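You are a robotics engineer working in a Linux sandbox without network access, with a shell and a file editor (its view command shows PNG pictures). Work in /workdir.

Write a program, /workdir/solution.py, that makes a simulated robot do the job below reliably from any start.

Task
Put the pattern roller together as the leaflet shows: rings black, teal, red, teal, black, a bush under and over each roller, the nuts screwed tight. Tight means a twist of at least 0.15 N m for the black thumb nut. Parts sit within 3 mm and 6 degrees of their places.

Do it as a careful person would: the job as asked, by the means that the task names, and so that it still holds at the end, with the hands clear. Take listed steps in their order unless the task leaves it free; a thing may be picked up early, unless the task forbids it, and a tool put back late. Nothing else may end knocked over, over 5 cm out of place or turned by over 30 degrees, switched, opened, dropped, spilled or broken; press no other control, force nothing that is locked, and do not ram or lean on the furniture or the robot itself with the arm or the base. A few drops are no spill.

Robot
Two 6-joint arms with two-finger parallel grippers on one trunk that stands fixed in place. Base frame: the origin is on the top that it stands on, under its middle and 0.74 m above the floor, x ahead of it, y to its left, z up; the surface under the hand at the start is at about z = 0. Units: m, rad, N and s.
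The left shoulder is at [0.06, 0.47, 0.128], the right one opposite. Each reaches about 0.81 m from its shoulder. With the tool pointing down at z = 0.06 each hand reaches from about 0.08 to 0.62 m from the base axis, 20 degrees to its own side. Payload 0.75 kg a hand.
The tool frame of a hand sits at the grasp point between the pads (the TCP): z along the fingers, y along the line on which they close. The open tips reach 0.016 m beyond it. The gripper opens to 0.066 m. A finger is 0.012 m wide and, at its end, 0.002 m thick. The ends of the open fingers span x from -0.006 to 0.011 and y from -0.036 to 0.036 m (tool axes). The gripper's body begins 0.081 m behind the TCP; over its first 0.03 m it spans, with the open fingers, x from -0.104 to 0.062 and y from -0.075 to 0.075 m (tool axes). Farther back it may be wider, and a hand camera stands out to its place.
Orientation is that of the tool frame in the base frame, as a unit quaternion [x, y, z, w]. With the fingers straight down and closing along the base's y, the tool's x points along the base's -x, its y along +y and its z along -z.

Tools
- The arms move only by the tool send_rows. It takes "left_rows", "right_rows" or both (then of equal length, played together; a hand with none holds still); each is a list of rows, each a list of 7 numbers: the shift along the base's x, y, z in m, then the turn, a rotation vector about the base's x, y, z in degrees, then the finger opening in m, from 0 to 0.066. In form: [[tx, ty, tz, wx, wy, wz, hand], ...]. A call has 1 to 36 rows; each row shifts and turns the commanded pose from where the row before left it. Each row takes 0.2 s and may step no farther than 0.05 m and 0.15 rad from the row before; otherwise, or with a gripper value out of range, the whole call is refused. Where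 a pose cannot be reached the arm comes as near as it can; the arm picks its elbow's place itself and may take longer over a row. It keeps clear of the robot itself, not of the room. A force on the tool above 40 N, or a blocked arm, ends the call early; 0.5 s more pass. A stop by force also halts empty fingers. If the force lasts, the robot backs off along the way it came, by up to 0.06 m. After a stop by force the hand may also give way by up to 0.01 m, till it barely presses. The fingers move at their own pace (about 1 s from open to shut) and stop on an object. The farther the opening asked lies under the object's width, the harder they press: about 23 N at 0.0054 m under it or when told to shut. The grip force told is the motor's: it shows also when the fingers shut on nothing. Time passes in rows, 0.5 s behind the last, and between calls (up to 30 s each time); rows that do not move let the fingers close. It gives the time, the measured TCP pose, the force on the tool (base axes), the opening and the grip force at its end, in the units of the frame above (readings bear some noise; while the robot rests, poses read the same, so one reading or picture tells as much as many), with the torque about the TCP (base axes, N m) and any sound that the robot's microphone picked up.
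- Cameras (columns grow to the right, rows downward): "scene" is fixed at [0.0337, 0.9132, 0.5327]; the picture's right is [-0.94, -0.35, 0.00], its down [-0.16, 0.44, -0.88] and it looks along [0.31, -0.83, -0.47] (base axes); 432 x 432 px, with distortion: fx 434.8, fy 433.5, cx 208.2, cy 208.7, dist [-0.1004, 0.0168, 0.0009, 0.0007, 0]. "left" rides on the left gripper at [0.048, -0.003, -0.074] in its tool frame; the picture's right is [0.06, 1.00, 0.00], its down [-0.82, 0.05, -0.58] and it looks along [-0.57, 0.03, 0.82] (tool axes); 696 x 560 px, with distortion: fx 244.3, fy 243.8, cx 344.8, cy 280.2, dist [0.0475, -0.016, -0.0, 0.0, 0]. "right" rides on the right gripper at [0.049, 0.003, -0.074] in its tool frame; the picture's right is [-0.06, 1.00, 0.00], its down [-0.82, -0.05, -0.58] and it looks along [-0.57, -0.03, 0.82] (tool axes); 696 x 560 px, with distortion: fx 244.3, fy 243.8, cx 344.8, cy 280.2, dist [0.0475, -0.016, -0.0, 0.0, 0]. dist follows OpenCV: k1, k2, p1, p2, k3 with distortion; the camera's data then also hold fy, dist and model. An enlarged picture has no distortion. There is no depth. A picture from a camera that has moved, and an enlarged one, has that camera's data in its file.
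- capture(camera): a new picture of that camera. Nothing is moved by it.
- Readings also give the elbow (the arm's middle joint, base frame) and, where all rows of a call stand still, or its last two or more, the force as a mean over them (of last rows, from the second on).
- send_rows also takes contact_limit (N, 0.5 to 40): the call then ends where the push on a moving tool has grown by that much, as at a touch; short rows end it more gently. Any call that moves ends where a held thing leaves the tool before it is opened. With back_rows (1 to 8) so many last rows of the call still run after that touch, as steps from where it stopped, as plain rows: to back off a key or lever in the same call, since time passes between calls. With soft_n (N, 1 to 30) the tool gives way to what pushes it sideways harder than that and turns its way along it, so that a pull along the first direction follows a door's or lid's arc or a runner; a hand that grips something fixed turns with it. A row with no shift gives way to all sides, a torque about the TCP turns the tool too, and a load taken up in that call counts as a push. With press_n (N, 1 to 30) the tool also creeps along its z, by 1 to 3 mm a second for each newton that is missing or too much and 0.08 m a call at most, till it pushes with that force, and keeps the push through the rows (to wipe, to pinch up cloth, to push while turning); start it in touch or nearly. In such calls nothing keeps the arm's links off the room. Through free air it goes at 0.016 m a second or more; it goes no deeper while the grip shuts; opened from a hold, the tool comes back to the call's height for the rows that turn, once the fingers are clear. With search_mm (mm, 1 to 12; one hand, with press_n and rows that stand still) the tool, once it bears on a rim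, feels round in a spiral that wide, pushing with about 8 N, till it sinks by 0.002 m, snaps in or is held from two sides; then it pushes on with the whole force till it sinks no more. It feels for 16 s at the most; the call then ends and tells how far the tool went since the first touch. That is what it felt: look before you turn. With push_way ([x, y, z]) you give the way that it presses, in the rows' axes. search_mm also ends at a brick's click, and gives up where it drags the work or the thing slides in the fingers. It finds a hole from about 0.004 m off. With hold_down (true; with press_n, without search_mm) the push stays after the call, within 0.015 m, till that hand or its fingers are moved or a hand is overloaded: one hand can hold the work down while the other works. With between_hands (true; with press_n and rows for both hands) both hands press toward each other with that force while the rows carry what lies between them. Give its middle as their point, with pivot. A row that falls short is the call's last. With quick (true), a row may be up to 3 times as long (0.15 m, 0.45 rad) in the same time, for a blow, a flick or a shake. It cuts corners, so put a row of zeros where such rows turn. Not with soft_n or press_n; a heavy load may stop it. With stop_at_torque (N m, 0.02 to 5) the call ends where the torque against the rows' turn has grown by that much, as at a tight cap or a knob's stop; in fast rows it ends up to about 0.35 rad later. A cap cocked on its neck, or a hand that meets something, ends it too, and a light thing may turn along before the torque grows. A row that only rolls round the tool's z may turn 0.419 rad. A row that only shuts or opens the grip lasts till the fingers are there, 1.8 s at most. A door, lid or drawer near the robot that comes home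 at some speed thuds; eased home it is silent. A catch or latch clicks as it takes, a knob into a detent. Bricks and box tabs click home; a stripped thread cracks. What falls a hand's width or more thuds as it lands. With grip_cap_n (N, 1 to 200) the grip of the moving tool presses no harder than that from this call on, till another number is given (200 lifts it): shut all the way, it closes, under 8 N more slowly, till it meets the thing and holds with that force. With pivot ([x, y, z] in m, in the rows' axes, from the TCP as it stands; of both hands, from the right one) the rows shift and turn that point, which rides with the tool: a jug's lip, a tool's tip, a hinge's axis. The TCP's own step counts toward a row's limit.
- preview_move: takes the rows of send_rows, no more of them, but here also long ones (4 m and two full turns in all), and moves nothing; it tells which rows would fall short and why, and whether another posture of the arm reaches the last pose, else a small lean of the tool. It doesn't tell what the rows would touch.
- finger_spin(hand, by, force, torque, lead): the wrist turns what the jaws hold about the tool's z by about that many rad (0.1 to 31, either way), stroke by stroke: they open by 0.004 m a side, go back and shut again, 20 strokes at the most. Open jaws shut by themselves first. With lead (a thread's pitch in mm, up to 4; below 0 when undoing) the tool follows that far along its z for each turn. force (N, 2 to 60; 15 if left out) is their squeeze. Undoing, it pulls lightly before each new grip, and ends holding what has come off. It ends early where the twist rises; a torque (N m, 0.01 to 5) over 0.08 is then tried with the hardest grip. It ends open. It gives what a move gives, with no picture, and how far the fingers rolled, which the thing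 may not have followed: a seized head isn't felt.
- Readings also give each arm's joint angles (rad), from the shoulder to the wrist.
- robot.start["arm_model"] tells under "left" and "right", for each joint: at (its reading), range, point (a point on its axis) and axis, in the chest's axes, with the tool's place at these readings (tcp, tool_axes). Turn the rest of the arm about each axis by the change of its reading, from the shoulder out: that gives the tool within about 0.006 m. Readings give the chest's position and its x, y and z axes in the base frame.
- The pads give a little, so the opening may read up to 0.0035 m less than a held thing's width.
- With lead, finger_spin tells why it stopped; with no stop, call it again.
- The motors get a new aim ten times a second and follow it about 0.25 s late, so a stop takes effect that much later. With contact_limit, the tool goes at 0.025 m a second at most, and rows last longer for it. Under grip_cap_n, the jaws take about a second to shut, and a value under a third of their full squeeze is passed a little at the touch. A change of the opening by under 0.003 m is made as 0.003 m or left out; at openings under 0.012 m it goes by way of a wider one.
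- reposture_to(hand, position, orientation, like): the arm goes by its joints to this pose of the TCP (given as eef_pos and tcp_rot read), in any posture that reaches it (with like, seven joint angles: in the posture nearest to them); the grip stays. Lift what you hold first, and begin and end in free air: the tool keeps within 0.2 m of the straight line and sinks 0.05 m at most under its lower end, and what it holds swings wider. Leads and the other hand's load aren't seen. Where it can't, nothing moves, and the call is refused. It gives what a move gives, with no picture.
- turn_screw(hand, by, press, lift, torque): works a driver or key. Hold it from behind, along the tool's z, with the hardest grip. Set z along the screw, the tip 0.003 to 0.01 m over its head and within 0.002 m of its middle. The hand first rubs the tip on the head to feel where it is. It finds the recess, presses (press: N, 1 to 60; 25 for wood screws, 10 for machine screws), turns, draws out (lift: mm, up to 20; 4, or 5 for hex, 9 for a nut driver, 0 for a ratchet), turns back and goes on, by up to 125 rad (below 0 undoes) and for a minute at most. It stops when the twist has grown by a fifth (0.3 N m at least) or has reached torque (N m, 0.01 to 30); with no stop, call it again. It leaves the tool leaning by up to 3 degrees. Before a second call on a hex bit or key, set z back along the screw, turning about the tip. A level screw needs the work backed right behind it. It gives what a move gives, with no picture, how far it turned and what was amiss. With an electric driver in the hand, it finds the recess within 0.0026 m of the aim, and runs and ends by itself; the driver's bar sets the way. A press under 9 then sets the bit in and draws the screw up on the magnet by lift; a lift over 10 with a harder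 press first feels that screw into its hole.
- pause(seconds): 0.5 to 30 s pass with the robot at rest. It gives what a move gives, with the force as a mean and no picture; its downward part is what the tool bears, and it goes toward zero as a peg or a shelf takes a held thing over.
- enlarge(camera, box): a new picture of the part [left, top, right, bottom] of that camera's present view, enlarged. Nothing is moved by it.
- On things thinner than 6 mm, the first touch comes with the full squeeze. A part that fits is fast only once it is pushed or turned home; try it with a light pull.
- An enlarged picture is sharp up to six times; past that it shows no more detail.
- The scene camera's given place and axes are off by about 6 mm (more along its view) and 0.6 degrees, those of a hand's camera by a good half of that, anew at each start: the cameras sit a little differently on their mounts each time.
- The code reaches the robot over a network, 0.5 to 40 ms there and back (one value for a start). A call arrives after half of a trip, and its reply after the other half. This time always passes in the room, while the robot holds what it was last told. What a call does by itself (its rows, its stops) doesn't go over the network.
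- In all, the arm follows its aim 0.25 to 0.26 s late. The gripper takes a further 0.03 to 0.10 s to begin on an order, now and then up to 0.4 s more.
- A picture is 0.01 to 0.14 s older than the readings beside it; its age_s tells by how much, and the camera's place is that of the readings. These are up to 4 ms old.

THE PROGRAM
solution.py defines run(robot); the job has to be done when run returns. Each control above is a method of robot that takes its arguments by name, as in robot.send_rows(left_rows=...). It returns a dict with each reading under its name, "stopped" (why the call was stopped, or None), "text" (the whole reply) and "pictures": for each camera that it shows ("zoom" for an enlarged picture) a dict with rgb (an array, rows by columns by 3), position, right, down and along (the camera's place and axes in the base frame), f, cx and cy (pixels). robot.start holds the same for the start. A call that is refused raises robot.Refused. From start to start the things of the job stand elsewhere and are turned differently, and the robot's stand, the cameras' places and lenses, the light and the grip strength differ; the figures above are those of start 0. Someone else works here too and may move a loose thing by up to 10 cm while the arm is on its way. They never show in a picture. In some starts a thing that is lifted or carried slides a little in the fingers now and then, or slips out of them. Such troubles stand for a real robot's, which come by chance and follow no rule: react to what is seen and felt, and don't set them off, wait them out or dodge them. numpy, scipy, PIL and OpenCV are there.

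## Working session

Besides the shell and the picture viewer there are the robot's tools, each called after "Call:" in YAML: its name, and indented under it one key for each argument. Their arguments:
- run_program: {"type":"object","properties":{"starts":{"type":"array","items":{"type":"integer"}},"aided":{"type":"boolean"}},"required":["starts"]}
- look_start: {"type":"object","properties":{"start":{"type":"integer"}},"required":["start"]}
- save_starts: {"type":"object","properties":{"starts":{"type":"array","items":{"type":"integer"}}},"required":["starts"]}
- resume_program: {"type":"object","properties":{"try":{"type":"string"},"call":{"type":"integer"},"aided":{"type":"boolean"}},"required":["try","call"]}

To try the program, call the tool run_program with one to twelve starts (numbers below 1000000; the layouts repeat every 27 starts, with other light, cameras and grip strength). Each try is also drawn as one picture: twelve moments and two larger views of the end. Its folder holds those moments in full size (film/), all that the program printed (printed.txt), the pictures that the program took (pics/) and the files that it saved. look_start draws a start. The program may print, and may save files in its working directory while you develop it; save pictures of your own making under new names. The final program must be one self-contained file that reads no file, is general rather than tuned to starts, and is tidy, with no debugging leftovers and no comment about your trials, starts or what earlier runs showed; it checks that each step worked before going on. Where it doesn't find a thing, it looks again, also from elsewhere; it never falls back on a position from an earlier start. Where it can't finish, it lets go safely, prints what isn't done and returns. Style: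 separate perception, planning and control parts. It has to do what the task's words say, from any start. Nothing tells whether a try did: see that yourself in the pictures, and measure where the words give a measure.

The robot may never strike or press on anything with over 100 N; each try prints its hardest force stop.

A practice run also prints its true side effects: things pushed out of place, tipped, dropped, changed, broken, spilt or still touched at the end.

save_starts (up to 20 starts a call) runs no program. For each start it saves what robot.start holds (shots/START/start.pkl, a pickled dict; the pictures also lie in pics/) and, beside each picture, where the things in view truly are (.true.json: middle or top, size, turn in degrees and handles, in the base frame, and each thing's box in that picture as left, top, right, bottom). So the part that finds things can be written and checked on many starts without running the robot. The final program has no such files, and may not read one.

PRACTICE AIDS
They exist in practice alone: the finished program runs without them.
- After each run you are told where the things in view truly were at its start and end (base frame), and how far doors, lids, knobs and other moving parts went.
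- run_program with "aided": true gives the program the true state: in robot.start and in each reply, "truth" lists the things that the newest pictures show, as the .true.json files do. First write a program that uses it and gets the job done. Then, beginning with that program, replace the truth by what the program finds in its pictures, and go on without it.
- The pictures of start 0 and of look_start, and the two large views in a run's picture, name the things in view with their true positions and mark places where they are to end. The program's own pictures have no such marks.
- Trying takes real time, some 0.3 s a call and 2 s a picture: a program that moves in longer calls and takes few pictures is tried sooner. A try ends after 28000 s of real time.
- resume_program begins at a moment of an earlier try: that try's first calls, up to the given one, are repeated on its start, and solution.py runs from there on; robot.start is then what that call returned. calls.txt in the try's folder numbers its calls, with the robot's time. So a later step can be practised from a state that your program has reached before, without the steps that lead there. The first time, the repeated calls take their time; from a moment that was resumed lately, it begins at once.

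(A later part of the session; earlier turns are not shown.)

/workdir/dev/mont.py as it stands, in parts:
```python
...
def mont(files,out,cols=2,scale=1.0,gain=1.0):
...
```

```bash
cd /workdir && cat src/60_job.py
```

```text
# ======================================================================================
# Control: the two arms at the bench
# ======================================================================================

class Workplace:
    """Moves the arms about among the things and keeps the map of them up to date."""

    FIRST_LOOKS = [(0.33, 0.16, 0), (0.28, 0.08, 40), (0.36, 0.1, -40), (0.25, 0.25, -30)]
    TOUR = [((-0.05, 0.14, 0.24), -40, 0), ((0.02, 0.16, 0.22), 40, -10), ((-0.03, 0.06, 0.22), -90, 15), ((0.08, 0.2, 0.2), 90, -10)]
    SPOTS = np.array([(x, y, 0.03) for x in np.arange(-0.22, 0.25, 0.04) for y in np.arange(-0.5, 0.48, 0.04)
                      if LEAFLET.distance(np.array([x, y, 0.03])) > 0.01 and JIG.distance(np.array([x, y, 0.03])) > 0.01])

    def __init__(self, robot):
        self.link, self.scene = Link(robot), Scene()
        self.hands = [Hand(self.link, side) for side in ("left", "right")]
        self.parked = set()

    def other(self, hand):
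        return self.hands[hand is self.hands[0]]

    def holder(self):
        return next((hand for hand in self.hands if hand.load), None)

    def note_lost(self, shape, place):
        """Marks where to begin the search for a part."""
        self.scene.loose.append(Part(shape, resting(shape, place, np.eye(3)), 0.0))

    def park_posture(self, hand):
        return hand.chain.solve(pose((0.25, math.copysign(0.44, hand.chain.shoulder[1]), 0.28), DOWN))

    def other_arm(self, hand):
        """The other arm where it waits while this one works."""
        return arm_solids(self.other(hand).model, self.park_posture(self.other(hand)))

    def space(self, hand, opening=0.0):
        load = load_clusters(hand.load.shape, hand.load.T) if hand.load else ()
        return Space(hand.model, self.scene.solids() + self.other_arm(hand), max(opening, hand.width), load)

    def travel(self, hand, goal, opening=None):
        self.park(self.other(hand))
        self.parked.discard(hand)
        if opening is not None and abs(opening - hand.opening) > 2 * MM and self.space(hand, opening).room([hand.q])[0] > 5 * MM:
            hand.grip(opening)
        hand.swing_to(self.space(hand).route(hand.q, goal))
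        if opening is not None and abs(opening - hand.opening) > 2 * MM:
            hand.grip(opening)

    def park(self, hand):
        if hand not in self.parked:
            hand.swing_to(self.space(hand).route(hand.q, self.park_posture(hand)))
            self.parked.add(hand)

    def look(self, hand, points=None, **options):
        view = hand.look(points, **options)
        view.screens = self.other_arm(hand) + trunk_solids(hand.model)
        if hand.load:
            view.screens += [Placed(solid, hand.model.tool(view.q)) for solid in hand.load.solids]
        return view

    def look_round(self, hand, others=()):
        """Takes a whole picture, and corrects the arm's model and the map by it."""
        view, held = self.look(hand), [hand.load] if hand.load else []
        if register(view, self.scene.screens(view, bench=False)):
            self.scene.review(view)
            for shape in KIT:
                if self.scene.trusted(shape) or self.scene.lacking(shape, held) > 0:
                    self.scene.discover(shape, [view], others, held)
            self.scene.tidy(held)
        return view

    def get_bearings(self):
        """Finds the bench with each hand's camera, learns how the arms truly move, and maps the parts."""
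        for hand in self.hands:
            hand.swing_to([self.park_posture(hand)], WIDE_OPEN)
            self.parked.add(hand)
        views = []
        for hand in self.hands:
            own = self.find_bench_with(hand)
            side = math.copysign(1, hand.chain.shoulder[1])
            for (x, y, z), yaw, pitch in self.TOUR:
                hand.swing_to([hand.posture(pose((x, side * (y + 0.04) - 0.04, z), tool_axes(side * yaw * DEG, pitch * DEG)))])
                own.append(hand.look())
                register(own[-1])
            for view in self.sweep(hand, Hand.look, own):
                register(view)
            hand.model.mount = find_mount(own, hand.told_mount)
            hand.model.restart(hand.model.stand)
            views += [view for view in own if register(view)]
            hand.swing_to([self.park_posture(hand)])
        for view in views:
            view.screens = self.other_arm(view.hand) + trunk_solids(view.hand.model)
        for shape in KIT:
            self.scene.discover(shape, views)

    def find_bench_with(self, hand):
        side, views = math.copysign(1, hand.chain.shoulder[1]), [hand.first_view]
        for x, y, yaw in self.FIRST_LOOKS:
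            hand.swing_to([hand.posture(pose((x, side * y, 0.24), tool_axes(side * yaw * DEG)))])
            views.append(hand.look())
            hand.model.mount = find_mount(views, hand.told_mount)
            views[-1].T = hand.model.camera(views[-1].q)
            bench = find_bench(views[-1])
            if bench:
                hand.model.restart(inverse(pose(bench.T[:3, 3] * (1, 1, 0), about_z(math.atan2(bench.T[1, 0], bench.T[0, 0])))))
                register(views[-1])
                return views[-1:]
        raise Trouble("the bench with the cage wasn't found")

    def sweep(self, hand, look, views):
        """Looks over a hand's side of the bench till all of it has been seen twice. Yields each new view."""
        side = math.copysign(1, hand.chain.shoulder[1])
        spots = self.SPOTS[side * (self.SPOTS[:, 1] + 0.04) > -0.05]
        seen = sum((well_seen(view, spots) for view in views), np.zeros(len(spots)))
        for _ in range(8):
            wanted = np.array([1, 0.3, 0])[np.minimum(seen, 2).astype(int)]
            space = Space(hand.model, self.scene.solids(), WIDE_OPEN)
            q, clear = survey_posture(space, hand.q, spots, wanted, self.scene.screens(), hand.lens)
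            if q is None or wanted @ clear < 2.5:
                return
            hand.swing_to(space.route(hand.q, q), WIDE_OPEN)
            seen += clear
            views.append(look(hand))
            yield views[-1]

    def search(self, shape, hands):
        """Looks over the bench again until a part of this shape turns up."""
        for hand in hands:
            self.travel(hand, self.park_posture(hand), WIDE_OPEN)
            views = []
            for _ in self.sweep(hand, lambda hand: self.look_round(hand, views), views):
                if self.scene.trusted(shape):
                    return
        raise Trouble(f"no {shape.name} was found")

    def examine(self, hand, part):
        """Looks at a part from near by, and from another side if its attitude is in doubt."""
        shape, views, guesses = part.shape, [], [part.T]
        distance = 0.05 + 0.35 * np.ptp(shape.corners, axis=0).max()
        for _ in range(3):
            screens, eyes = self.scene.screens(without=part), [view.eye for view in views]
            self.travel(hand, viewpoint(self.space(hand, WIDE_OPEN), hand.q, part.points, screens, distance, eyes), WIDE_OPEN)
            self.look_round(hand)
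            if part.merit == 0:
                break
            views.append(self.look(hand, part.points, finest=shape.finest))
            fits = likeliest_poses(views, shape, guesses, self.scene.screens(views[-1], part))
            note("examine", shape.name, [(round(fit.score, 2), round(tilt_of(shape, fit.T) / DEG)) for fit in fits[:5]], fits and fits[0].T[:3, 3] / MM)
            if not fits or worth(fits[0]) < 0.3:
                break
            if worth(fits[0]) > (1.0 if shape is NUT else 0.65, 0.56, 0.48)[len(views) - 1]:
                part.T, part.merit = above_ground(shape, fits[0].T, views[-1].eye), worth(fits[0])
                return
            guesses = [fit.T for fit in fits[:3]]
        part.merit = 0.0
        raise Trouble(f"the {shape.name} isn't where it was")

    def measure_load(self, hand, view=None):
        """Finds how the part lies in the fingers."""
        part = hand.load
        if not hand.has_load:
            raise Trouble(f"the {part.shape.name} has slipped out of the fingers")
        view = view or self.look(hand, apply(hand.tool, part.points), finest=part.shape.finest)
        fit = fit_held(view, part.shape, part.T)
        note("held", round(fit.score, 2), fit.count, gap(part.T, fit.T)[:3] / MM, gap(part.T, fit.T)[3:] / DEG)
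        if worth(fit) < 0.3:
            raise Trouble(f"the {part.shape.name} can't be made out in the fingers")
        part.T = fit.T

    def take(self, hand, part, pick):
        """Goes to a part, looks once more, grips it and lifts it."""
        to_tool = inverse(pick.hold.held)
        part.T = part.T @ pick.symmetry
        T = part.T @ to_tool
        part.tried.append(T)
        self.travel(hand, hand.posture(shifted(T, -pick.back * T[:3, 2])), pick.opening)
        view = self.look(hand, part.points, finest=part.shape.finest)
        fit = fit_nearby(view, part.shape, part.T, self.scene.screens(view, part))
        note("before", round(fit.score, 2), fit.count, gap(part.T, fit.T)[:3] / MM, gap(part.T, fit.T)[3:] / DEG)
        if worth(fit) < 0.4:
            raise Trouble(f"the {part.shape.name} isn't where it was")
        part.T = above_ground(part.shape, fit.T, view.eye)
        T = part.T @ to_tool
        hand.settle(shifted(T, -pick.back * T[:3, 2]), 1 * MM, T[:3, 2], PAD)
        hand.slide(T)
        note("at part", (T[:3, :3].T @ gap(T, hand.tool)[:3]) / MM)
        hand.held_width = hand.grip(0)
        note("grip", hand.width / MM, hand.reading("finger_force"))
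        if abs(hand.width - pick.hold.width) > 6 * MM:
            hand.grip(pick.opening)
            hand.slide(shifted(T, -pick.back * T[:3, 2]))
            raise Trouble(f"the fingers missed the {part.shape.name}")
        self.scene.loose.remove(part)
        way_up = part.T[:3, 2] * np.sign(part.T[2, 2]) if lift_of(part) > 0.03 else EZ
        lifted = shifted(T, lift_of(part) * way_up)
        hand.load, part.T, part.failures, part.tried = part, inverse(hand.tool) @ part.T, 0, []
        part.T[1, 3] = pick.hold.held[1, 3]
        hand.slide(lifted)
        self.measure_load(hand)

    def plan_put(self, hand, seat):
        hold = Hold(hand.load.T, hand.width, 0.0)
        return plan_put(hand.model, self.scene.solids() + self.other_arm(hand), hold, seat, hand.q, slack=0.02)

    def let_go(self, hand, T, rise, parts):
        """Opens the fingers, notes the part among these and goes straight up to so far above T."""
        part, hand.load = hand.load, None
        part.T = hand.tool @ part.T
        parts.append(part)
        hand.grip(hand.held_width + LET_GO + 2 * MM)
        hand.slide(shifted(T, rise * EZ))
        note("left", gap(shifted(T, rise * EZ), hand.tool)[:3] / MM)
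        return part

    def put_down(self, hand, seats):
        """Puts the held part on the first of these seats on the board that the arm can manage and that is seen to be free."""
        part = hand.load
        for seat in seats:
            put = self.plan_put(hand, seat)
            if put is None:
                continue
            over, spot = shifted(put.pose @ inverse(part.T), seat.hover * EZ), apply(put.pose, part.shape.corners)
            self.travel(hand, inspection_posture(self.space(hand), over, spot, part.solids, hand.present_lens()))
            self.look_round(hand)
            self.measure_load(hand)
            T = put.pose @ inverse(part.T)
            if self.space(hand, hand.width + LET_GO).room([hand.posture(shifted(T, put.release * EZ))], floors=False)[0] > 0:
                self.travel(hand, hand.posture(shifted(T, seat.hover * EZ)))
                hand.settle(shifted(T, seat.hover * EZ), 3 * MM)
                hand.slide(shifted(T, put.release * EZ))
                self.let_go(hand, T, seat.hover, self.scene.loose)
                part.T = resting(part.shape, put.pose[:3, 3], put.pose[:3, :3] if tilt_of(part.shape, put.pose) > 0.6 else np.eye(3))
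                return
        raise Trouble(f"there is nowhere to put the {part.shape.name} down")

    def set_aside(self, hand):
        """Puts the held part down on the board, upright if it can."""
        part = hand.load
        spots = free_spots(self.scene, part, [hand.model])
        self.put_down(hand, [board_seat(part.shape, spot, tilts) for tilts in [*ways_to_stand(part.shape), LYING] for spot in spots[:4]])


# ======================================================================================
# The job
# ======================================================================================

def stacked(stud, bottom, *shapes):
    levels = bottom + np.cumsum([0] + [shape.height for shape in shapes])
    return [(shape, stud, level) for shape, level in zip(shapes, levels)]


ROLLER_BOTTOM, ROLLER_TOP = CAGE_FLOOR + BUSH.height, CAGE_FLOOR + BUSH.height + FOAM.height
STEPS = [(BUSH, END_ROD, CAGE_FLOOR), (BUSH, MIDDLE_ROD, CAGE_FLOOR),
         *stacked(END_ROD, ROLLER_BOTTOM, BLACK_RING, TEAL_RING, RED_RING, TEAL_RING, BLACK_RING),
         (FOAM, MIDDLE_ROD, ROLLER_BOTTOM), (BUSH, END_ROD, ROLLER_TOP), (BUSH, MIDDLE_ROD, ROLLER_TOP),
         (HANDLE, POST, CAGE_FLOOR), (PLATE, MIDDLE_ROD, SHOULDER),
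         *[(NUT, stud, PLATE_TOP) for stud in (MIDDLE_ROD, END_ROD, POST)]]
WRIST_END, FINGERTIPS, TIGHT = 2.8, 16 * MM * EZ, 0.15
NUT_OPENING, ABOVE_NUT = NUT.width + 13 * MM, 15 * MM * EZ
STUD_NAMES = {END_ROD: "end rod", MIDDLE_ROD: "middle rod", POST: "square post"}


class Job(Workplace):
    def __init__(self, robot):
        super().__init__(robot)
        self.steps_done, self.attempt, self.worker = 0, 0, None
        self.tightened = {}  # nut: the hand that turned it, and the middle of its seat as that hand found it

    def plan(self, hand, part, seat):
        choice = [SPINNING_HOLD] if part.shape is NUT and seat.stud is not None else None
        return plan_transfer(hand.model, self.scene, self.other_arm(hand), part, seat, hand.q, choice)

    def best_plan(self, part, seat):
        plans = [(self.plan(hand, part, seat), hand) for hand in self.hands]
        return min((plan for plan in plans if plan[0]), key=lambda plan: plan[0].cost + 0.15 * (plan[1] in self.parked), default=None)

    def nearest_hands(self, place):
        return sorted(self.hands, key=lambda hand: norm(hand.model.links(hand.q)[0] - place))

    def fetch(self, shape, seat):
        """Takes a part so that it can go on its seat, setting it down elsewhere first if need be. Returns the hand."""
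        for _ in range(4):
            if not self.scene.trusted(shape):
                self.search(shape, self.nearest_hands(next((part.place for part in self.scene.loose if part.shape is shape), EY)))
            options = [(part, self.best_plan(part, seat)) for part in self.scene.trusted(shape)]
            part, plan = min(options, key=lambda option: option[0].failures + 0.6 * (option[1] is None)
                             + 2 * max(0.0, 0.65 - option[0].merit) + norm(option[0].place))
< truncated lines 289-321 >
...d, hand.q, 3 * MM)
                       for hold in holds(part.shape) for hand in self.hands):
                with contextlib.suppress(Trouble):
                    self.examine(self.nearest_hands(part.place)[0], part)
                    self.restage(part, dict(seats)[part.shape])

    def can_finish_from(self, part, spot, seat):
        was, part.T = part.T, resting(part.shape, spot, np.eye(3))
        plan = self.best_plan(part, seat)
        part.T = was
        return plan is not None

    def line_up(self, hand, seat):
        """Brings the held part over its stud by sight. Returns the tool's pose at the seat, and the put."""
        part, put = hand.load, self.plan_put(hand, seat)
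        if put is None:
            raise Trouble(f"the {part.shape.name} is held so that it can't go on")
        over = shifted(put.pose @ inverse(part.T), seat.hover * EZ)
        stud = np.array([(0, seat.stud, z) for z in (SHOULDER + 4 * MM, TIP)])
        self.travel(hand, inspection_posture(self.space(hand), over, stud, part.solids, hand.present_lens()))
        self.look_round(hand)
        tip = np.array([(0, seat.stud, z) for z in (SHOULDER - 0.01, TIP)])
        view = self.look(hand, np.vstack([tip, apply(hand.tool, part.points)]), finest=0.8 * part.shape.finest)
        self.measure_load(hand, view)
        view.screens = [Placed(solid, hand.model.tool(view.q)) for solid in part.solids]
        cage = fit_cage(view, self.scene.screens(view, bench=False))
        note("cage", round(cage.score, 2), cage.count, (apply(cage.T, tip[1]) - tip[1]) / MM, turn_vector(cage.T[:3, :3]) / DEG)
        T = (cage.T if worth(cage) > 0.3 else pose()) @ put.pose @ inverse(part.T)
        over = shifted(T, seat.hover * EZ)
        self.travel(hand, self.space(hand).raised(hand.posture(over), 14 * MM))
        note("above", gap(over, hand.tool)[:3] / MM)
        hand.settle(over, 0.5 * MM, point=apply(part.T, -part.shape.height / 2 * EZ))
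        return T, put

    def feel_down(self, hand, T, rise):
        """Lowers the tool to so far above T; where the part catches, rubs it in. Returns T, moved to where it went in."""
        for attempt in range(7):
            if attempt:
                hand.rub(shifted(T, (rise + short - 4.5 * MM) * EZ), (2.2 + 0.3 * attempt) * MM, np.array([0, 90]) * DEG + 0.6 * attempt)
            hand.slide(shifted(T, rise * EZ), 4 * MM)
            off = hand.tool[:3, 3] - T[:3, 3]
            short = off[2] - rise
            note("down", (off - rise * EZ) / MM, hand.reading("wrist_force"))
            if norm(off[:2]) > 7 * MM:
                break
            if short < 4.5 * MM:
                return shifted(T, off * (0.7, 0.7, 0)) if attempt else T
        raise Trouble(f"the {hand.load.shape.name} didn't go on")

    def slide_home(self, hand, T, release):
        """Lowers a threaded part in stages to so far above T. Where it binds, lines up anew by how it lies in the fingers."""
        for _ in range(10):
            rise = max(release, hand.tool[2, 3] - T[2, 3] - 25 * MM)
            hand.slide(shifted(T, rise * EZ), 10 * MM)
            short = hand.tool[2, 3] - T[2, 3] - rise
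            note("seat", gap(shifted(T, rise * EZ), hand.tool)[:3] / MM, hand.reading("wrist_force"), rise / MM)
            if short > 9 * MM:
                hand.slide(shifted(T, (rise + short + 3 * MM) * EZ))
                goal = T @ hand.load.T
                self.measure_load(hand)
                T = goal @ inverse(hand.load.T)
            elif rise == release:
                if short > 3 * MM:
                    hand.slide(shifted(T, (rise - short) * EZ))
                break
        return T

    def thread_on(self, hand, seat):
        T, put = self.line_up(hand, seat)
        past_tip = seat.hover - 16 * MM
        try:
            for rise in [past_tip] * int(past_tip > seat.entered + 4 * MM) + [seat.entered]:
                T = self.feel_down(hand, T, rise)
        except Trouble:
            if hand.has_load:
                hand.slide(shifted(T, (seat.hover + 6 * MM) * EZ))
                raise
        hand.load.felt_on = hand.has_load
        if hand.has_load and put.release < seat.entered:
            with contextlib.suppress(Trouble):
                T = self.slide_home(hand, T, put.release)
        self.let_go(hand, T, seat.hover, self.scene.mounted).T = put.pose

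    def check_seated(self, hand, part):
        """Makes sure that a part sits where it belongs, if need be from other sides and with the other hand's camera."""
        eyes, best = [], 0.0
        for looker in (hand, hand, hand, self.other(hand)):
            with contextlib.suppress(Trouble):
                if eyes:
                    screens = self.scene.screens(without=part)
                    self.travel(looker, viewpoint(self.space(looker, WIDE_OPEN), looker.q, part.points, screens, 0.08, eyes), WIDE_OPEN)
                    self.look_round(looker)
                view = self.look(looker, part.points, finest=part.shape.finest)
                eyes.append(view.eye)
                fit = fit_part([view], part.shape, part.T, 2.5 * MM, self.scene.screens(view, part), tip=0.03)
                note("seated", round(fit.score, 2), fit.count, gap(part.T, fit.T)[:3] / MM, gap(part.T, fit.T)[3:] / DEG)
                if worth(fit) > 0.45 and norm(fit.T[:3, 3] - part.place - 1.5 * MM * EZ) < 4 * MM:
                    return
                best = max(best, worth(fit))
        if not part.felt_on or (best < 0.2 and not part.shape.pale):
            self.give_up_on(part)
            raise Trouble(f"the {part.shape.name} isn't on the cage")
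        if best > 0.55:
            raise Trouble(f"the {part.shape.name} isn't on its seat")
        print(f"The {part.shape.name} was felt to go on, but can't be made out there.")

    def give_up_on(self, part):
        self.scene.mounted.remove(part)
        self.tightened.pop(part, None)
        self.note_lost(part.shape, part.place)

    def has_caught(self, hand, stud):
        """Whether a picture shows the held nut right over its stud."""
        view = self.look(hand, (0, stud, PLATE_TOP) + revolved([(0.03, 0)], 8), finest=0.8 * NUT.finest)
        self.measure_load(hand, view)
        foot = apply(hand.model.tool(view.q) @ hand.load.T, -NUT.height / 2 * EZ)
        return nut_offset(view, foot, stud, [part.place for part in self.tightened]) < (2.7 + 0.15 * self.attempt) * MM

    def start_nut(self, hand, seat):
        """Presses the held nut on its stud, gives it the first turn, and lets go if it has caught. Returns the middle of its seat."""
        T, put = self.line_up(hand, seat)
        part, foot = hand.load, apply(T @ hand.load.T, -NUT.height / 2 * EZ)
        hand.slide(shifted(T, 2 * MM * EZ), 3 * MM)
        note("on stud", (apply(hand.tool @ part.T, -NUT.height / 2 * EZ) - foot) / MM, hand.q[5])
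        try:
            hand.roll(WRIST_END, 0.25)
            note("started", (apply(hand.tool, FINGERTIPS) - foot) / MM)
            if not self.has_caught(hand, seat.stud):
                raise Trouble("the thumb nut has missed its stud")
        except Trouble:
            if hand.has_load:
                with contextlib.suppress(Trouble):
                    hand.roll(-WRIST_END - 0.1, 0.25)
                hand.slide(shifted(hand.model.tool(hand.wish), 20 * MM * EZ), 4 * MM)
            else:
                self.leave_on_stud(hand, put)
            raise
        self.leave_on_stud(hand, put)
        return foot

    def leave_on_stud(self, hand, put):
        """Notes a nut as on its stud, where one that slipped out of the fingers is looked for first as well."""
        part, hand.load = hand.load, None
        part.T = put.pose
        self.scene.mounted.append(part)
        self.leave_nut(hand)

    def leave_nut(self, hand):
        hand.grip(NUT_OPENING)
        hand.slide(shifted(hand.model.tool(hand.wish), ABOVE_NUT))

    def return_to_nut(self, hand, part):
        """Brings the open fingers over a nut that is on its stud. Returns the middle of its seat."""
        foot = part.place - NUT.height / 2 * EZ
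        poses = [pose(foot + FINGERTIPS + ABOVE_NUT + 10 * MM * EZ, R @ DOWN) for R in BEARINGS]
        postures = [q for q in map(hand.model.solve, poses) if q is not None]
        if not postures:
            raise Trouble(f"the {hand.side} hand can't reach the nut")
        self.travel(hand, min(postures, key=lambda q: abs(q[5] + WRIST_END)), NUT_OPENING)
        self.look_round(hand)
        if part in self.tightened:
            return self.tightened[part][1]
        view = self.look(hand, part.points, finest=NUT.finest)
        fit = fit_part([view], NUT, shifted(part.T, 4 * MM * EZ), 3 * MM, self.scene.screens(view, part), tip=0.05)
        note("nut again", round(fit.score, 2), fit.count, gap(part.T, fit.T)[:3] / MM)
        if worth(fit) > 0.35:
            return foot + (fit.T[:3, 3] - part.place) * (0.5, 0.5, 0)
        self.give_up_on(part)
        raise Trouble("the thumb nut isn't on its stud")

    def grip_nut(self, hand, tips, inset):
        """From above a nut, grips it with the fingertips at this point, and so far toward the pads' middle from the wrist's axis."""
        R = hand.model.tool(hand.wish)[:3, :3]
        T = pose(tips + FINGERTIPS - inset * R[:, 0], swing(R[:, 2], -EZ) @ R)
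        hand.settle(shifted(T, ABOVE_NUT), 1.2 * MM)
        hand.slide(T)
        short = hand.tool[2, 3] - T[2, 3]
        if abs(short) > 1.5 * MM:
            hand.slide(shifted(T, -0.8 * np.clip(short, -5 * MM, 5 * MM) * EZ))
        note("at nut", 0, short / MM, (apply(hand.tool, FINGERTIPS) - tips) / MM)
        return abs(hand.grip(0) - NUT.width) < 6 * MM

    def turn_nut(self, hand, twists, free_step):
        """One stroke, in steps that are short where the nut resists. Adds the twists felt, and tells whether they show it tight."""
        while hand.wish[5] < WRIST_END:
            step = free_step if free_step > WRIST_END or max(twists[-2:]) < 0.5 * TIGHT else 0.1
            try:
                twists.append(hand.roll(min(WRIST_END, hand.wish[5] + step)) - np.median(hand.idle_twists))
            except Trouble:
                if max(twists[-10:]) > 1.65 * TIGHT:
                    return True
                raise
            if np.mean(sorted(twists[-10:])[-3:]) > 1.65 * TIGHT or np.median(twists[-20:]) > 1.3 * TIGHT:
                return True
        return False

    def tighten(self, hand, part, foot, quick_strokes):
        """Turns a nut stroke by stroke till it is tight. The twist doesn't count where the fingertips may rub on the plate."""
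        twists, (step, inset) = [0.0] * 20, (0.15, 2.5 * MM) if part in self.tightened else (0.4, 0.6 * MM)
        for stroke in range(12):
            hand.idle_twists.append(hand.roll(-WRIST_END))
            quick_strokes *= twists[-1] < 0.8 * TIGHT
            try:
                if not self.grip_nut(hand, foot + (7 + max(0, quick_strokes - stroke)) * MM * EZ, inset):
                    raise Trouble("the fingers missed the thumb nut")
                if self.turn_nut(hand, twists, 2 * WRIST_END if stroke < quick_strokes else step):
                    if apply(hand.tool, FINGERTIPS)[2] > foot[2] + 4 * MM:
                        part.felt_on, self.tightened[part] = True, (hand, foot)
                        return
                    twists += [0.0] * 20
            finally:
                note("turned", stroke, np.median(hand.idle_twists), (np.array(twists[20:][-14:]) * 100).astype(int), hand.wish[5], hand.width / MM, (apply(hand.tool, FINGERTIPS) - foot) / MM)
                self.leave_nut(hand)
        raise Trouble("the thumb nut doesn't get tight")

    def persist(self, task, action):
        """Repeats an action till it works out."""
        for self.attempt in range(12):
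            try:
                return action()
            except Trouble as trouble:
                print(f"{task}: {trouble}")
                self.recover()
        raise Trouble(f"one step kept failing ({task})")

    def mount(self, seat, shape, count):
        """Puts a part on its seat as the one after so many others, going on from where an earlier attempt ended."""
        if len(self.scene.mounted) == count:
            self.worker = self.holder() or self.fetch(shape, seat)
            if shape is NUT:
                foot = self.start_nut(self.worker, seat)
                self.tighten(self.worker, self.scene.mounted[-1], foot, quick_strokes=3)
            else:
                self.thread_on(self.worker, seat)
        elif shape is NUT:
            self.tighten_again(self.worker, self.scene.mounted[-1])
        self.check_seated(self.worker, self.scene.mounted[-1])

    def tighten_again(self, hand, part):
        self.tighten(hand, part, self.return_to_nut(hand, part), quick_strokes=0)

    def do_step(self, shape, stud, bottom):
        seat, count = stud_seat(shape, stud, bottom), len(self.scene.mounted)
        self.persist(f"{shape.name}, {STUD_NAMES[stud]}", lambda: self.mount(seat, shape, count))

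    def go_over_nuts(self):
        """Tightening a nut may ease those before it, so these are tried once more."""
        for part, (hand, _) in list(self.tightened.items())[:-1]:
            note("== again", part.place / MM)
            self.persist("going over the nuts", lambda: self.tighten_again(hand, part))

    def recover(self):
        """Notes a part that has left the fingers, and sets one down that has failed twice as it is held."""
        hand = self.holder()
        if hand and not hand.has_load:
            self.note_lost(hand.load.shape, hand.tool[:3, 3])
            hand.load = None
        elif hand:
            hand.load.failures += 1
            if hand.load.failures > 1:
                with contextlib.suppress(Trouble):
                    self.set_aside(hand)

    def do(self, steps):
        for step in steps:
            note("==", step[0].name, STUD_NAMES[step[1]])
            self.do_step(*step)
            self.steps_done += 1

    def withdraw(self):
        """Sets down what is still held, and takes both hands clear."""
        for hand in sorted(self.hands, key=lambda hand: hand in self.parked):
            for action in (self.set_aside,) * bool(hand.load and hand.has_load) + (self.park,):
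                try:
                    action(hand)
                except Trouble as trouble:
                    print(f"Withdrawing the {hand.side} hand: {trouble}")


def run(robot):
    job = Job(robot)
    try:
        job.get_bearings()
        job.clear_round_cage()
        job.do(STEPS)
        job.go_over_nuts()
        print("The pattern roller is assembled.")
    except Trouble as trouble:
        missing = ", ".join(f"{shape.name} ({STUD_NAMES[stud]})" for shape, stud, _ in STEPS[job.steps_done:])
        print(f"Stopped because {trouble}. Not done: {missing or 'the last check of the nuts'}.")
    job.withdraw()
```

```bash
cd /workdir && sed -n 283,325p src/60_job.py; cat dev/mont.py; python - <<'E'
import sys; sys.path.insert(0,'dev')
from mont import mont
d='runs/038_start220/pics/'
mont([d+x for x in ['423_right.png','424_zoom.png','428_zoom.png','434_zoom.png','441_left.png','450_left.png','451_zoom.png','453_left.png','454_zoom.png']],'pics/m.png',3,.7,1)
E
```

```text
        for _ in range(4):
            if not self.scene.trusted(shape):
                self.search(shape, self.nearest_hands(next((part.place for part in self.scene.loose if part.shape is shape), EY)))
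            options = [(part, self.best_plan(part, seat)) for part in self.scene.trusted(shape)]
            part, plan = min(options, key=lambda option: option[0].failures + 0.6 * (option[1] is None)
                             + 2 * max(0.0, 0.65 - option[0].merit) + norm(option[0].place))
            part.failures += 1
            self.examine(plan[1] if plan else self.nearest_hands(part.place)[0], part)
            plan = self.best_plan(part, seat)
            if plan:
                note("plan", plan[1].side, round(plan[0].cost, 2), plan[0].hold.held[:3, 2], plan[0].opening, plan[0].back)
                self.take(plan[1], part, plan[0])
                return plan[1]
            self.restage(part, seat)
        raise Trouble(f"no {shape.name} could be taken the right way")

    def restage(self, part, seat):
        """Moves a part to where it can be taken the right way, or at least turns it a step toward upright."""
        stages = [(LYING, False)] if part.shape is HANDLE else [(UPRIGHT, True), (UPRIGHT, False), (LYING, False)]
        for (tilts, last), hand in itertools.product(stages, self.nearest_hands(part.place)):
            spots = free_spots(self.scene, part, [each.model for each in (self.hands if last else [hand])])
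            spots = [spot for spot in spots if not last or self.can_finish_from(part, spot, seat)]
            for k, spot in enumerate(spots[:3]):
                pick = self.plan(hand, part, board_seat(part.shape, spot, tilts))
                if pick:
                    note("restage", hand.side, tilts[0], last, spot / MM, round(pick.cost, 2), pick.hold.held[:3, 2])
                    self.take(hand, part, pick)
                    ways = [LYING] if tilts is LYING else ways_to_stand(part.shape)
                    self.put_down(hand, [board_seat(part.shape, spot, way) for spot in spots[k:] for way in ways])
                    part.failures = -1
                    return
        raise Trouble(f"the {part.shape.name} can't be gripped where it lies")

    def clear_round_cage(self):
        """Moves away the parts that the rollers would shut in."""
        seats = [(shape, stud_seat(shape, stud, bottom)) for shape, stud, bottom in STEPS]
        rollers = [solid for shape, seat in seats if shape in (*RINGS, FOAM) for solid in Part(shape, seat.poses[0][0]).solids]
        for part in [part for part in self.scene.loose if JIG.distance(part.place) < 0.08 and part.shape not in (PLATE, HANDLE)]:
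            if not any(plan_pick(hand.model, self.scene.solids() + rollers, part, hold, hand.q, 3 * MM)
                       for hold in holds(part.shape) for hand in self.hands):
                with contextlib.suppress(Trouble):
                    self.examine(self.nearest_hands(part.place)[0], part)
                    self.restage(part, dict(seats)[part.shape])
import sys,glob
from PIL import Image, ImageDraw
def mont(files,out,cols=2,scale=1.0,gain=1.0):
    ims=[Image.open(f).convert('RGB') for f in files]
    w=int(max(i.width for i in ims)*scale); h=int(max(i.height for i in ims)*scale)
    W=Image.new('RGB',(w*cols,h*((len(ims)+cols-1)//cols)))
    for k,(m,f) in enumerate(zip(ims,files)):
        if gain!=1: m=m.point(lambda v:int(255*(v/255)**(1/gain)))
        m=m.resize((int(m.width*scale),int(m.height*scale)),Image.LANCZOS); ImageDraw.Draw(m).text((3,3),f.split('/')[-1],fill=(255,255,0))
        W.paste(m,((k%cols)*w,(k//cols)*h))
    W.save(out)
if __name__=='__main__':
    run=glob.glob(f'/workdir/runs/{sys.argv[1]}*')[0]
    fs=[glob.glob(f'{run}/pics/{int(i):03d}_*.png')[0] for i in sys.argv[2].split(',')]
    mont(fs,'/workdir/pics/m.png',int(sys.argv[3]) if len(sys.argv)>3 else 2,float(sys.argv[4]) if len(sys.argv)>4 else 1,float(sys.argv[5]) if len(sys.argv)>5 else 1)
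```

```bash
cd /workdir && cat src/45_grasp.py
```

```text
# ======================================================================================
# Planning: how to hold a part, take it and put it down
# ======================================================================================

# held: the part's pose in the tool frame; width: between the pads
Hold = namedtuple("Hold", "held width cost")
# poses: the part's equivalent poses there, each with a cost; the rest are heights above them:
# hover to begin from, and entered, the highest at which it may be let go
Seat = namedtuple("Seat", "poses hover entered stud screwed")
# back: how far off the hand begins its approach
Pick = namedtuple("Pick", "cost hold symmetry opening back")
# pose: the part's pose at the seat; release: how far above that it is let go
Put = namedtuple("Put", "cost pose release")

BEARINGS = [about_z(k * 15 * DEG) for k in range(24)]
UPSIDE_DOWN = about_y(math.pi)
LET_GO = 9 * MM
# Tilts in degrees at which a part may be put on the board, each with a cost
UPRIGHT, TIPPED, LYING = [(0, 0.0), (20, 0.7), (-20, 0.7)], [(29, 0.0), (-29, 0.0)], [(90, 0.0), (-90, 0.0)]


def symmetries(shape):
    """The turns that leave a part as it is."""
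    turns = [np.eye(3)] if shape is HANDLE else BEARINGS[::12] if shape is PLATE else BEARINGS
    return turns + [UPSIDE_DOWN @ R for R in turns if shape.reversible]


def hold_at(anchor, R, width, cost, pad=PAD):
    """The hold with the pads' middle at a point of the part, and the tool's axes R in the part's frame."""
    return Hold(inverse(pose(anchor - R @ pad, R)), width, cost)


def holds(shape):
    if shape is HANDLE:
        return [hold_at(0.043 * EZ, tool_axes(yaw, pitch * DEG), 23.3 * MM, abs(pitch - 15) / 100 + 0.4 * (pitch > 45))
                for yaw, pitch in itertools.product((0, math.pi), range(-100, 101, 10))]
    if shape is PLATE:
        return [hold_at(along * EY, tool_axes(math.pi / 2, pitch * DEG), shape.width, abs(pitch - 15) / 100 + 20 * abs(along))
                for along, pitch in itertools.product((0, -0.012, 0.012), range(-45, 51, 5))]
    found = []
    for pitch in np.arange(-150, 151, 10) * DEG if shape is NUT else np.arange(-60, 71, 10) * DEG:
        lowest = (5 * math.cos(pitch) + 5.5 * abs(math.sin(pitch)) + 1.5) * MM - shape.height / 2
        level = max(lowest, shape.height / 2 - 10 * MM - 0.1 * shape.height)
        if shape is NUT:
            level = lowest if abs(pitch) < 1 else -5 * MM
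        found.append(hold_at(level * EZ, tool_axes(0, pitch), shape.width, 0.5 * abs(pitch - 5 * DEG)))
    if shape is NUT:
        endwise = [about_z((pitch - 90) * DEG) @ turn(math.pi / 2 * EX) @ tool_axes(yaw) for pitch in (-15, 0, 15) for yaw in (0, math.pi)]
        found += [hold_at(np.zeros(3), R, shape.height, 3.0) for R in endwise]
    return found


SPINNING_HOLD = hold_at(-3 * MM * EZ, DOWN, NUT.width, 0.0, PAD * (0, 1, 1))


def stud_seat(shape, stud, bottom):
    """The seat of a part whose underside ends at this level round a stud; the side plate's is round the middle one."""
    place = (0, stud, bottom + shape.height / 2)
    turns = [R for R in symmetries(shape) if R[2, 2] > 0 or shape is HANDLE]
    return Seat([(pose(place, R), 0.0) for R in turns], TIP + 6 * MM - bottom, max(2.5 * MM, SHOULDER - 14 * MM - bottom), stud, shape is NUT)


def board_seat(shape, spot, tilts):
    poses = [(resting(shape, spot, R @ about_y(tilt * DEG)), cost) for tilt, cost in tilts for R in BEARINGS]
    return Seat(poses, 25 * MM, 2.5 * MM, None, False)


def ways_to_stand(shape):
    """The tilts from which a part that is let go comes to stand upright, the better ones first."""
    return [] if shape is HANDLE else [UPRIGHT] if shape is FOAM else [UPRIGHT, TIPPED]


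def strain(model, postures):
    return 3 * max(0.0, 0.22 - min(map(model.ease, postures)))


def plan_put(model, solids, hold, seat, now=None, slack=-0.04):
    """The best way to bring a part so held to its seat, or None."""
    space, to_tool, options = Space(model, solids, min(WIDE_OPEN, hold.width + LET_GO)), inverse(hold.held), []
    rises = np.r_[seat.hover + 8 * MM, seat.hover, np.linspace(seat.entered, 0, 1 + math.ceil(seat.entered / 0.015))]
    for P, cost in seat.poses:
        T, postures = P @ to_tool, []
        for rise in rises if T[2, 2] < (-0.96 if seat.screwed else 0.2) else ():
            q = model.solve(shifted(T, rise * EZ), slack)
            if q is None or (postures and np.abs(q - postures[-1]).max() > 0.8):
                break
            postures.append(q)
        if len(postures) > 2:
            cost += strain(model, postures[:3]) + (0 if now is None else 0.2 * stride(now, postures[0]))
            options.append((cost + (0.4 * abs(postures[0][5] + 2.6) if seat.screwed and now is not None else 0), P, postures))
    best = None
    for cost, P, postures in sorted(options, key=lambda option: option[0]):
        if best and cost >= best.cost:
            break
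        room = space.room(postures, floors=False)
        needed = np.where(rises[:len(room)] > seat.entered, 6 * MM, np.where(rises[:len(room)] < seat.entered, 5 * MM, 0.5 * MM))
        needed[-1] = 0.5 * MM if len(room) == len(rises) and room[-2] > 3.2 * MM else needed[-1]
        clear = int(np.cumprod((room > needed) & (space.headroom(postures) > 0.5 * MM)).sum())
        if clear > 2:
            put = Put(cost + 8 * rises[clear - 1] + 40 * max(0.0, 12 * MM - room[:2].min()), P, rises[clear - 1])
            best = put if best is None or put.cost < best.cost else best
    return best


def lift_of(part):
    """How far a part has to be lifted straight up."""
    return 55 * MM if part.shape is HANDLE and tilt_of(HANDLE, part.T) < 8 * DEG else 18 * MM


def plan_pick(model, solids, part, hold, now, least_room=1.5 * MM):
    """The best way to take a part with this hold, or None. The solids include the part."""
    to_tool, options = inverse(hold.held), []
    for S in symmetries(part.shape):
        T = part.T @ pose(R=S) @ to_tool
        postures = [model.solve(shifted(T, way), -0.02) for way in (0, lift_of(part) * EZ, -0.04 * T[:3, 2])] if T[2, 2] < -0.3 else [None]
        if all(q is not None and np.abs(q - postures[0]).max() < 0.8 for q in postures):
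            repeat = sum(max(0.0, 0.5 - 0.7 * norm(gap(T, tried)[3:])) for tried in part.tried)
            options.append((strain(model, postures) + 0.1 * stride(now, postures[0]) + 0.3 * abs(T[2, 1]) + repeat, S, T, postures[0]))
    best = None
    for play in (13 * MM, 8 * MM) if options else ():
        space = Space(model, solids, min(WIDE_OPEN, hold.width + play))
        grasps = [option[3] for option in options]
        rooms, headrooms = space.room(grasps, floors=False), space.headroom(grasps)
        for (cost, S, T, _), room, headroom in sorted(zip(options, rooms, headrooms), key=lambda row: row[0][0] - 150 * min(row[1], 6 * MM)):
            cost += 150 * (6 * MM - min(room, 6 * MM))
            if room < least_room or headroom < 0.5 * MM or (best and cost >= best.cost):
                continue
            backs = np.arange(1, 11) * 7.5 * MM
            way = list(itertools.takewhile(lambda q: q is not None, (model.solve(shifted(T, -back * T[:3, 2])) for back in backs)))
            along = space.room(way, floors=False)
            free = np.flatnonzero((along > 10 * MM) & (backs[:len(way)] > 20 * MM))
            if len(free) and along[:free[0] + 1].min() > least_room:
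                cost += 150 * max(0.0, min(room, 6 * MM) - along[:free[0] + 1].min())
                pick = Pick(cost, hold, pose(R=S), space.opening, backs[free[0]])
                best = pick if best is None or pick.cost < best.cost else best
    return best


def plan_transfer(model, scene, others, part, seat, now, choice=None):
    """The best pick after which this arm can bring the part to its seat, with the cost of both; or None."""
    with_part, without = scene.solids() + others, scene.solids(part) + others
    best = None
    for hold in sorted(choice or holds(part.shape), key=lambda hold: hold.cost):
        if best and hold.cost >= best.cost:
            break
        pick = plan_pick(model, with_part, part, hold, now)
        put = plan_put(model, without, hold, seat) if pick and not (best and pick.cost + hold.cost >= best.cost) else None
        if put and (best is None or pick.cost + hold.cost + put.cost < best.cost):
            best = pick._replace(cost=pick.cost + hold.cost + put.cost)
    return best


def free_spots(scene, part, models):
    """Places on the board with room for a part and the fingers, those first that all these arms reach with ease."""
    spots = np.array([(x, y, 0.03) for x in np.arange(-0.12, 0.16, 0.02) for y in np.arange(-0.4, 0.37, 0.02)])
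    room = np.min([solid.distance(spots) for solid in scene.solids(part)], axis=0) - part.shape.width / 2
    tall = np.min([solid.distance(spots + 0.1 * EZ) for solid in scene.solids(part)], axis=0)
    stretch = np.max([np.linalg.norm((spots - apply(model.base, model.chain.shoulder))[:, :2], axis=1) for model in models], axis=0)
    cost = 10 * np.abs(stretch - 0.45) + 20 * np.maximum(0, 0.05 - room) + 15 * np.maximum(0, 0.11 - tall)
    found = []
    for k in np.argsort(cost):
        if room[k] > 22 * MM and len(found) < 8 and all(norm(spots[k] - spot) > 0.035 for spot in found):
            found.append(spots[k])
    return found


def inspection_posture(space, T, points, load, lens):
    """A posture near the tool pose T from which the camera sees these points beside the held part."""
    camera_side = unit((T[:3, :3] @ space.model.mount[:3, 3]) * (1, 1, 0))
    options = []
    for back, aside, up in itertools.product((-0.12, -0.08, -0.04, *np.arange(-0.01, 0.09, 0.01)), (0, 0.02, -0.02, 0.035, -0.035),
                                             (-0.07, -0.035, 0.006, 0.018, 0.03, 0.045)):
        there = shifted(T, up * EZ - back * camera_side + aside * cross(EZ, camera_side))
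        lens.T = there @ space.model.mount
        covered = max(Placed(solid, there).blocks(lens.eye, points, 5 * MM).mean() for solid in load)
        options.append((math.hypot(back, 1.2 * aside, up) + 0.3 * max(covered, 1 - lens.shows(lens.project(points), 50).mean()), there))
    for _, there in sorted(options, key=lambda option: option[0]):
        q = space.model.solve(there, 0.02)
        if q is not None and space.room([q])[0] > 8 * MM:
            return q
    raise Trouble("there is no room to look past the held part")
```

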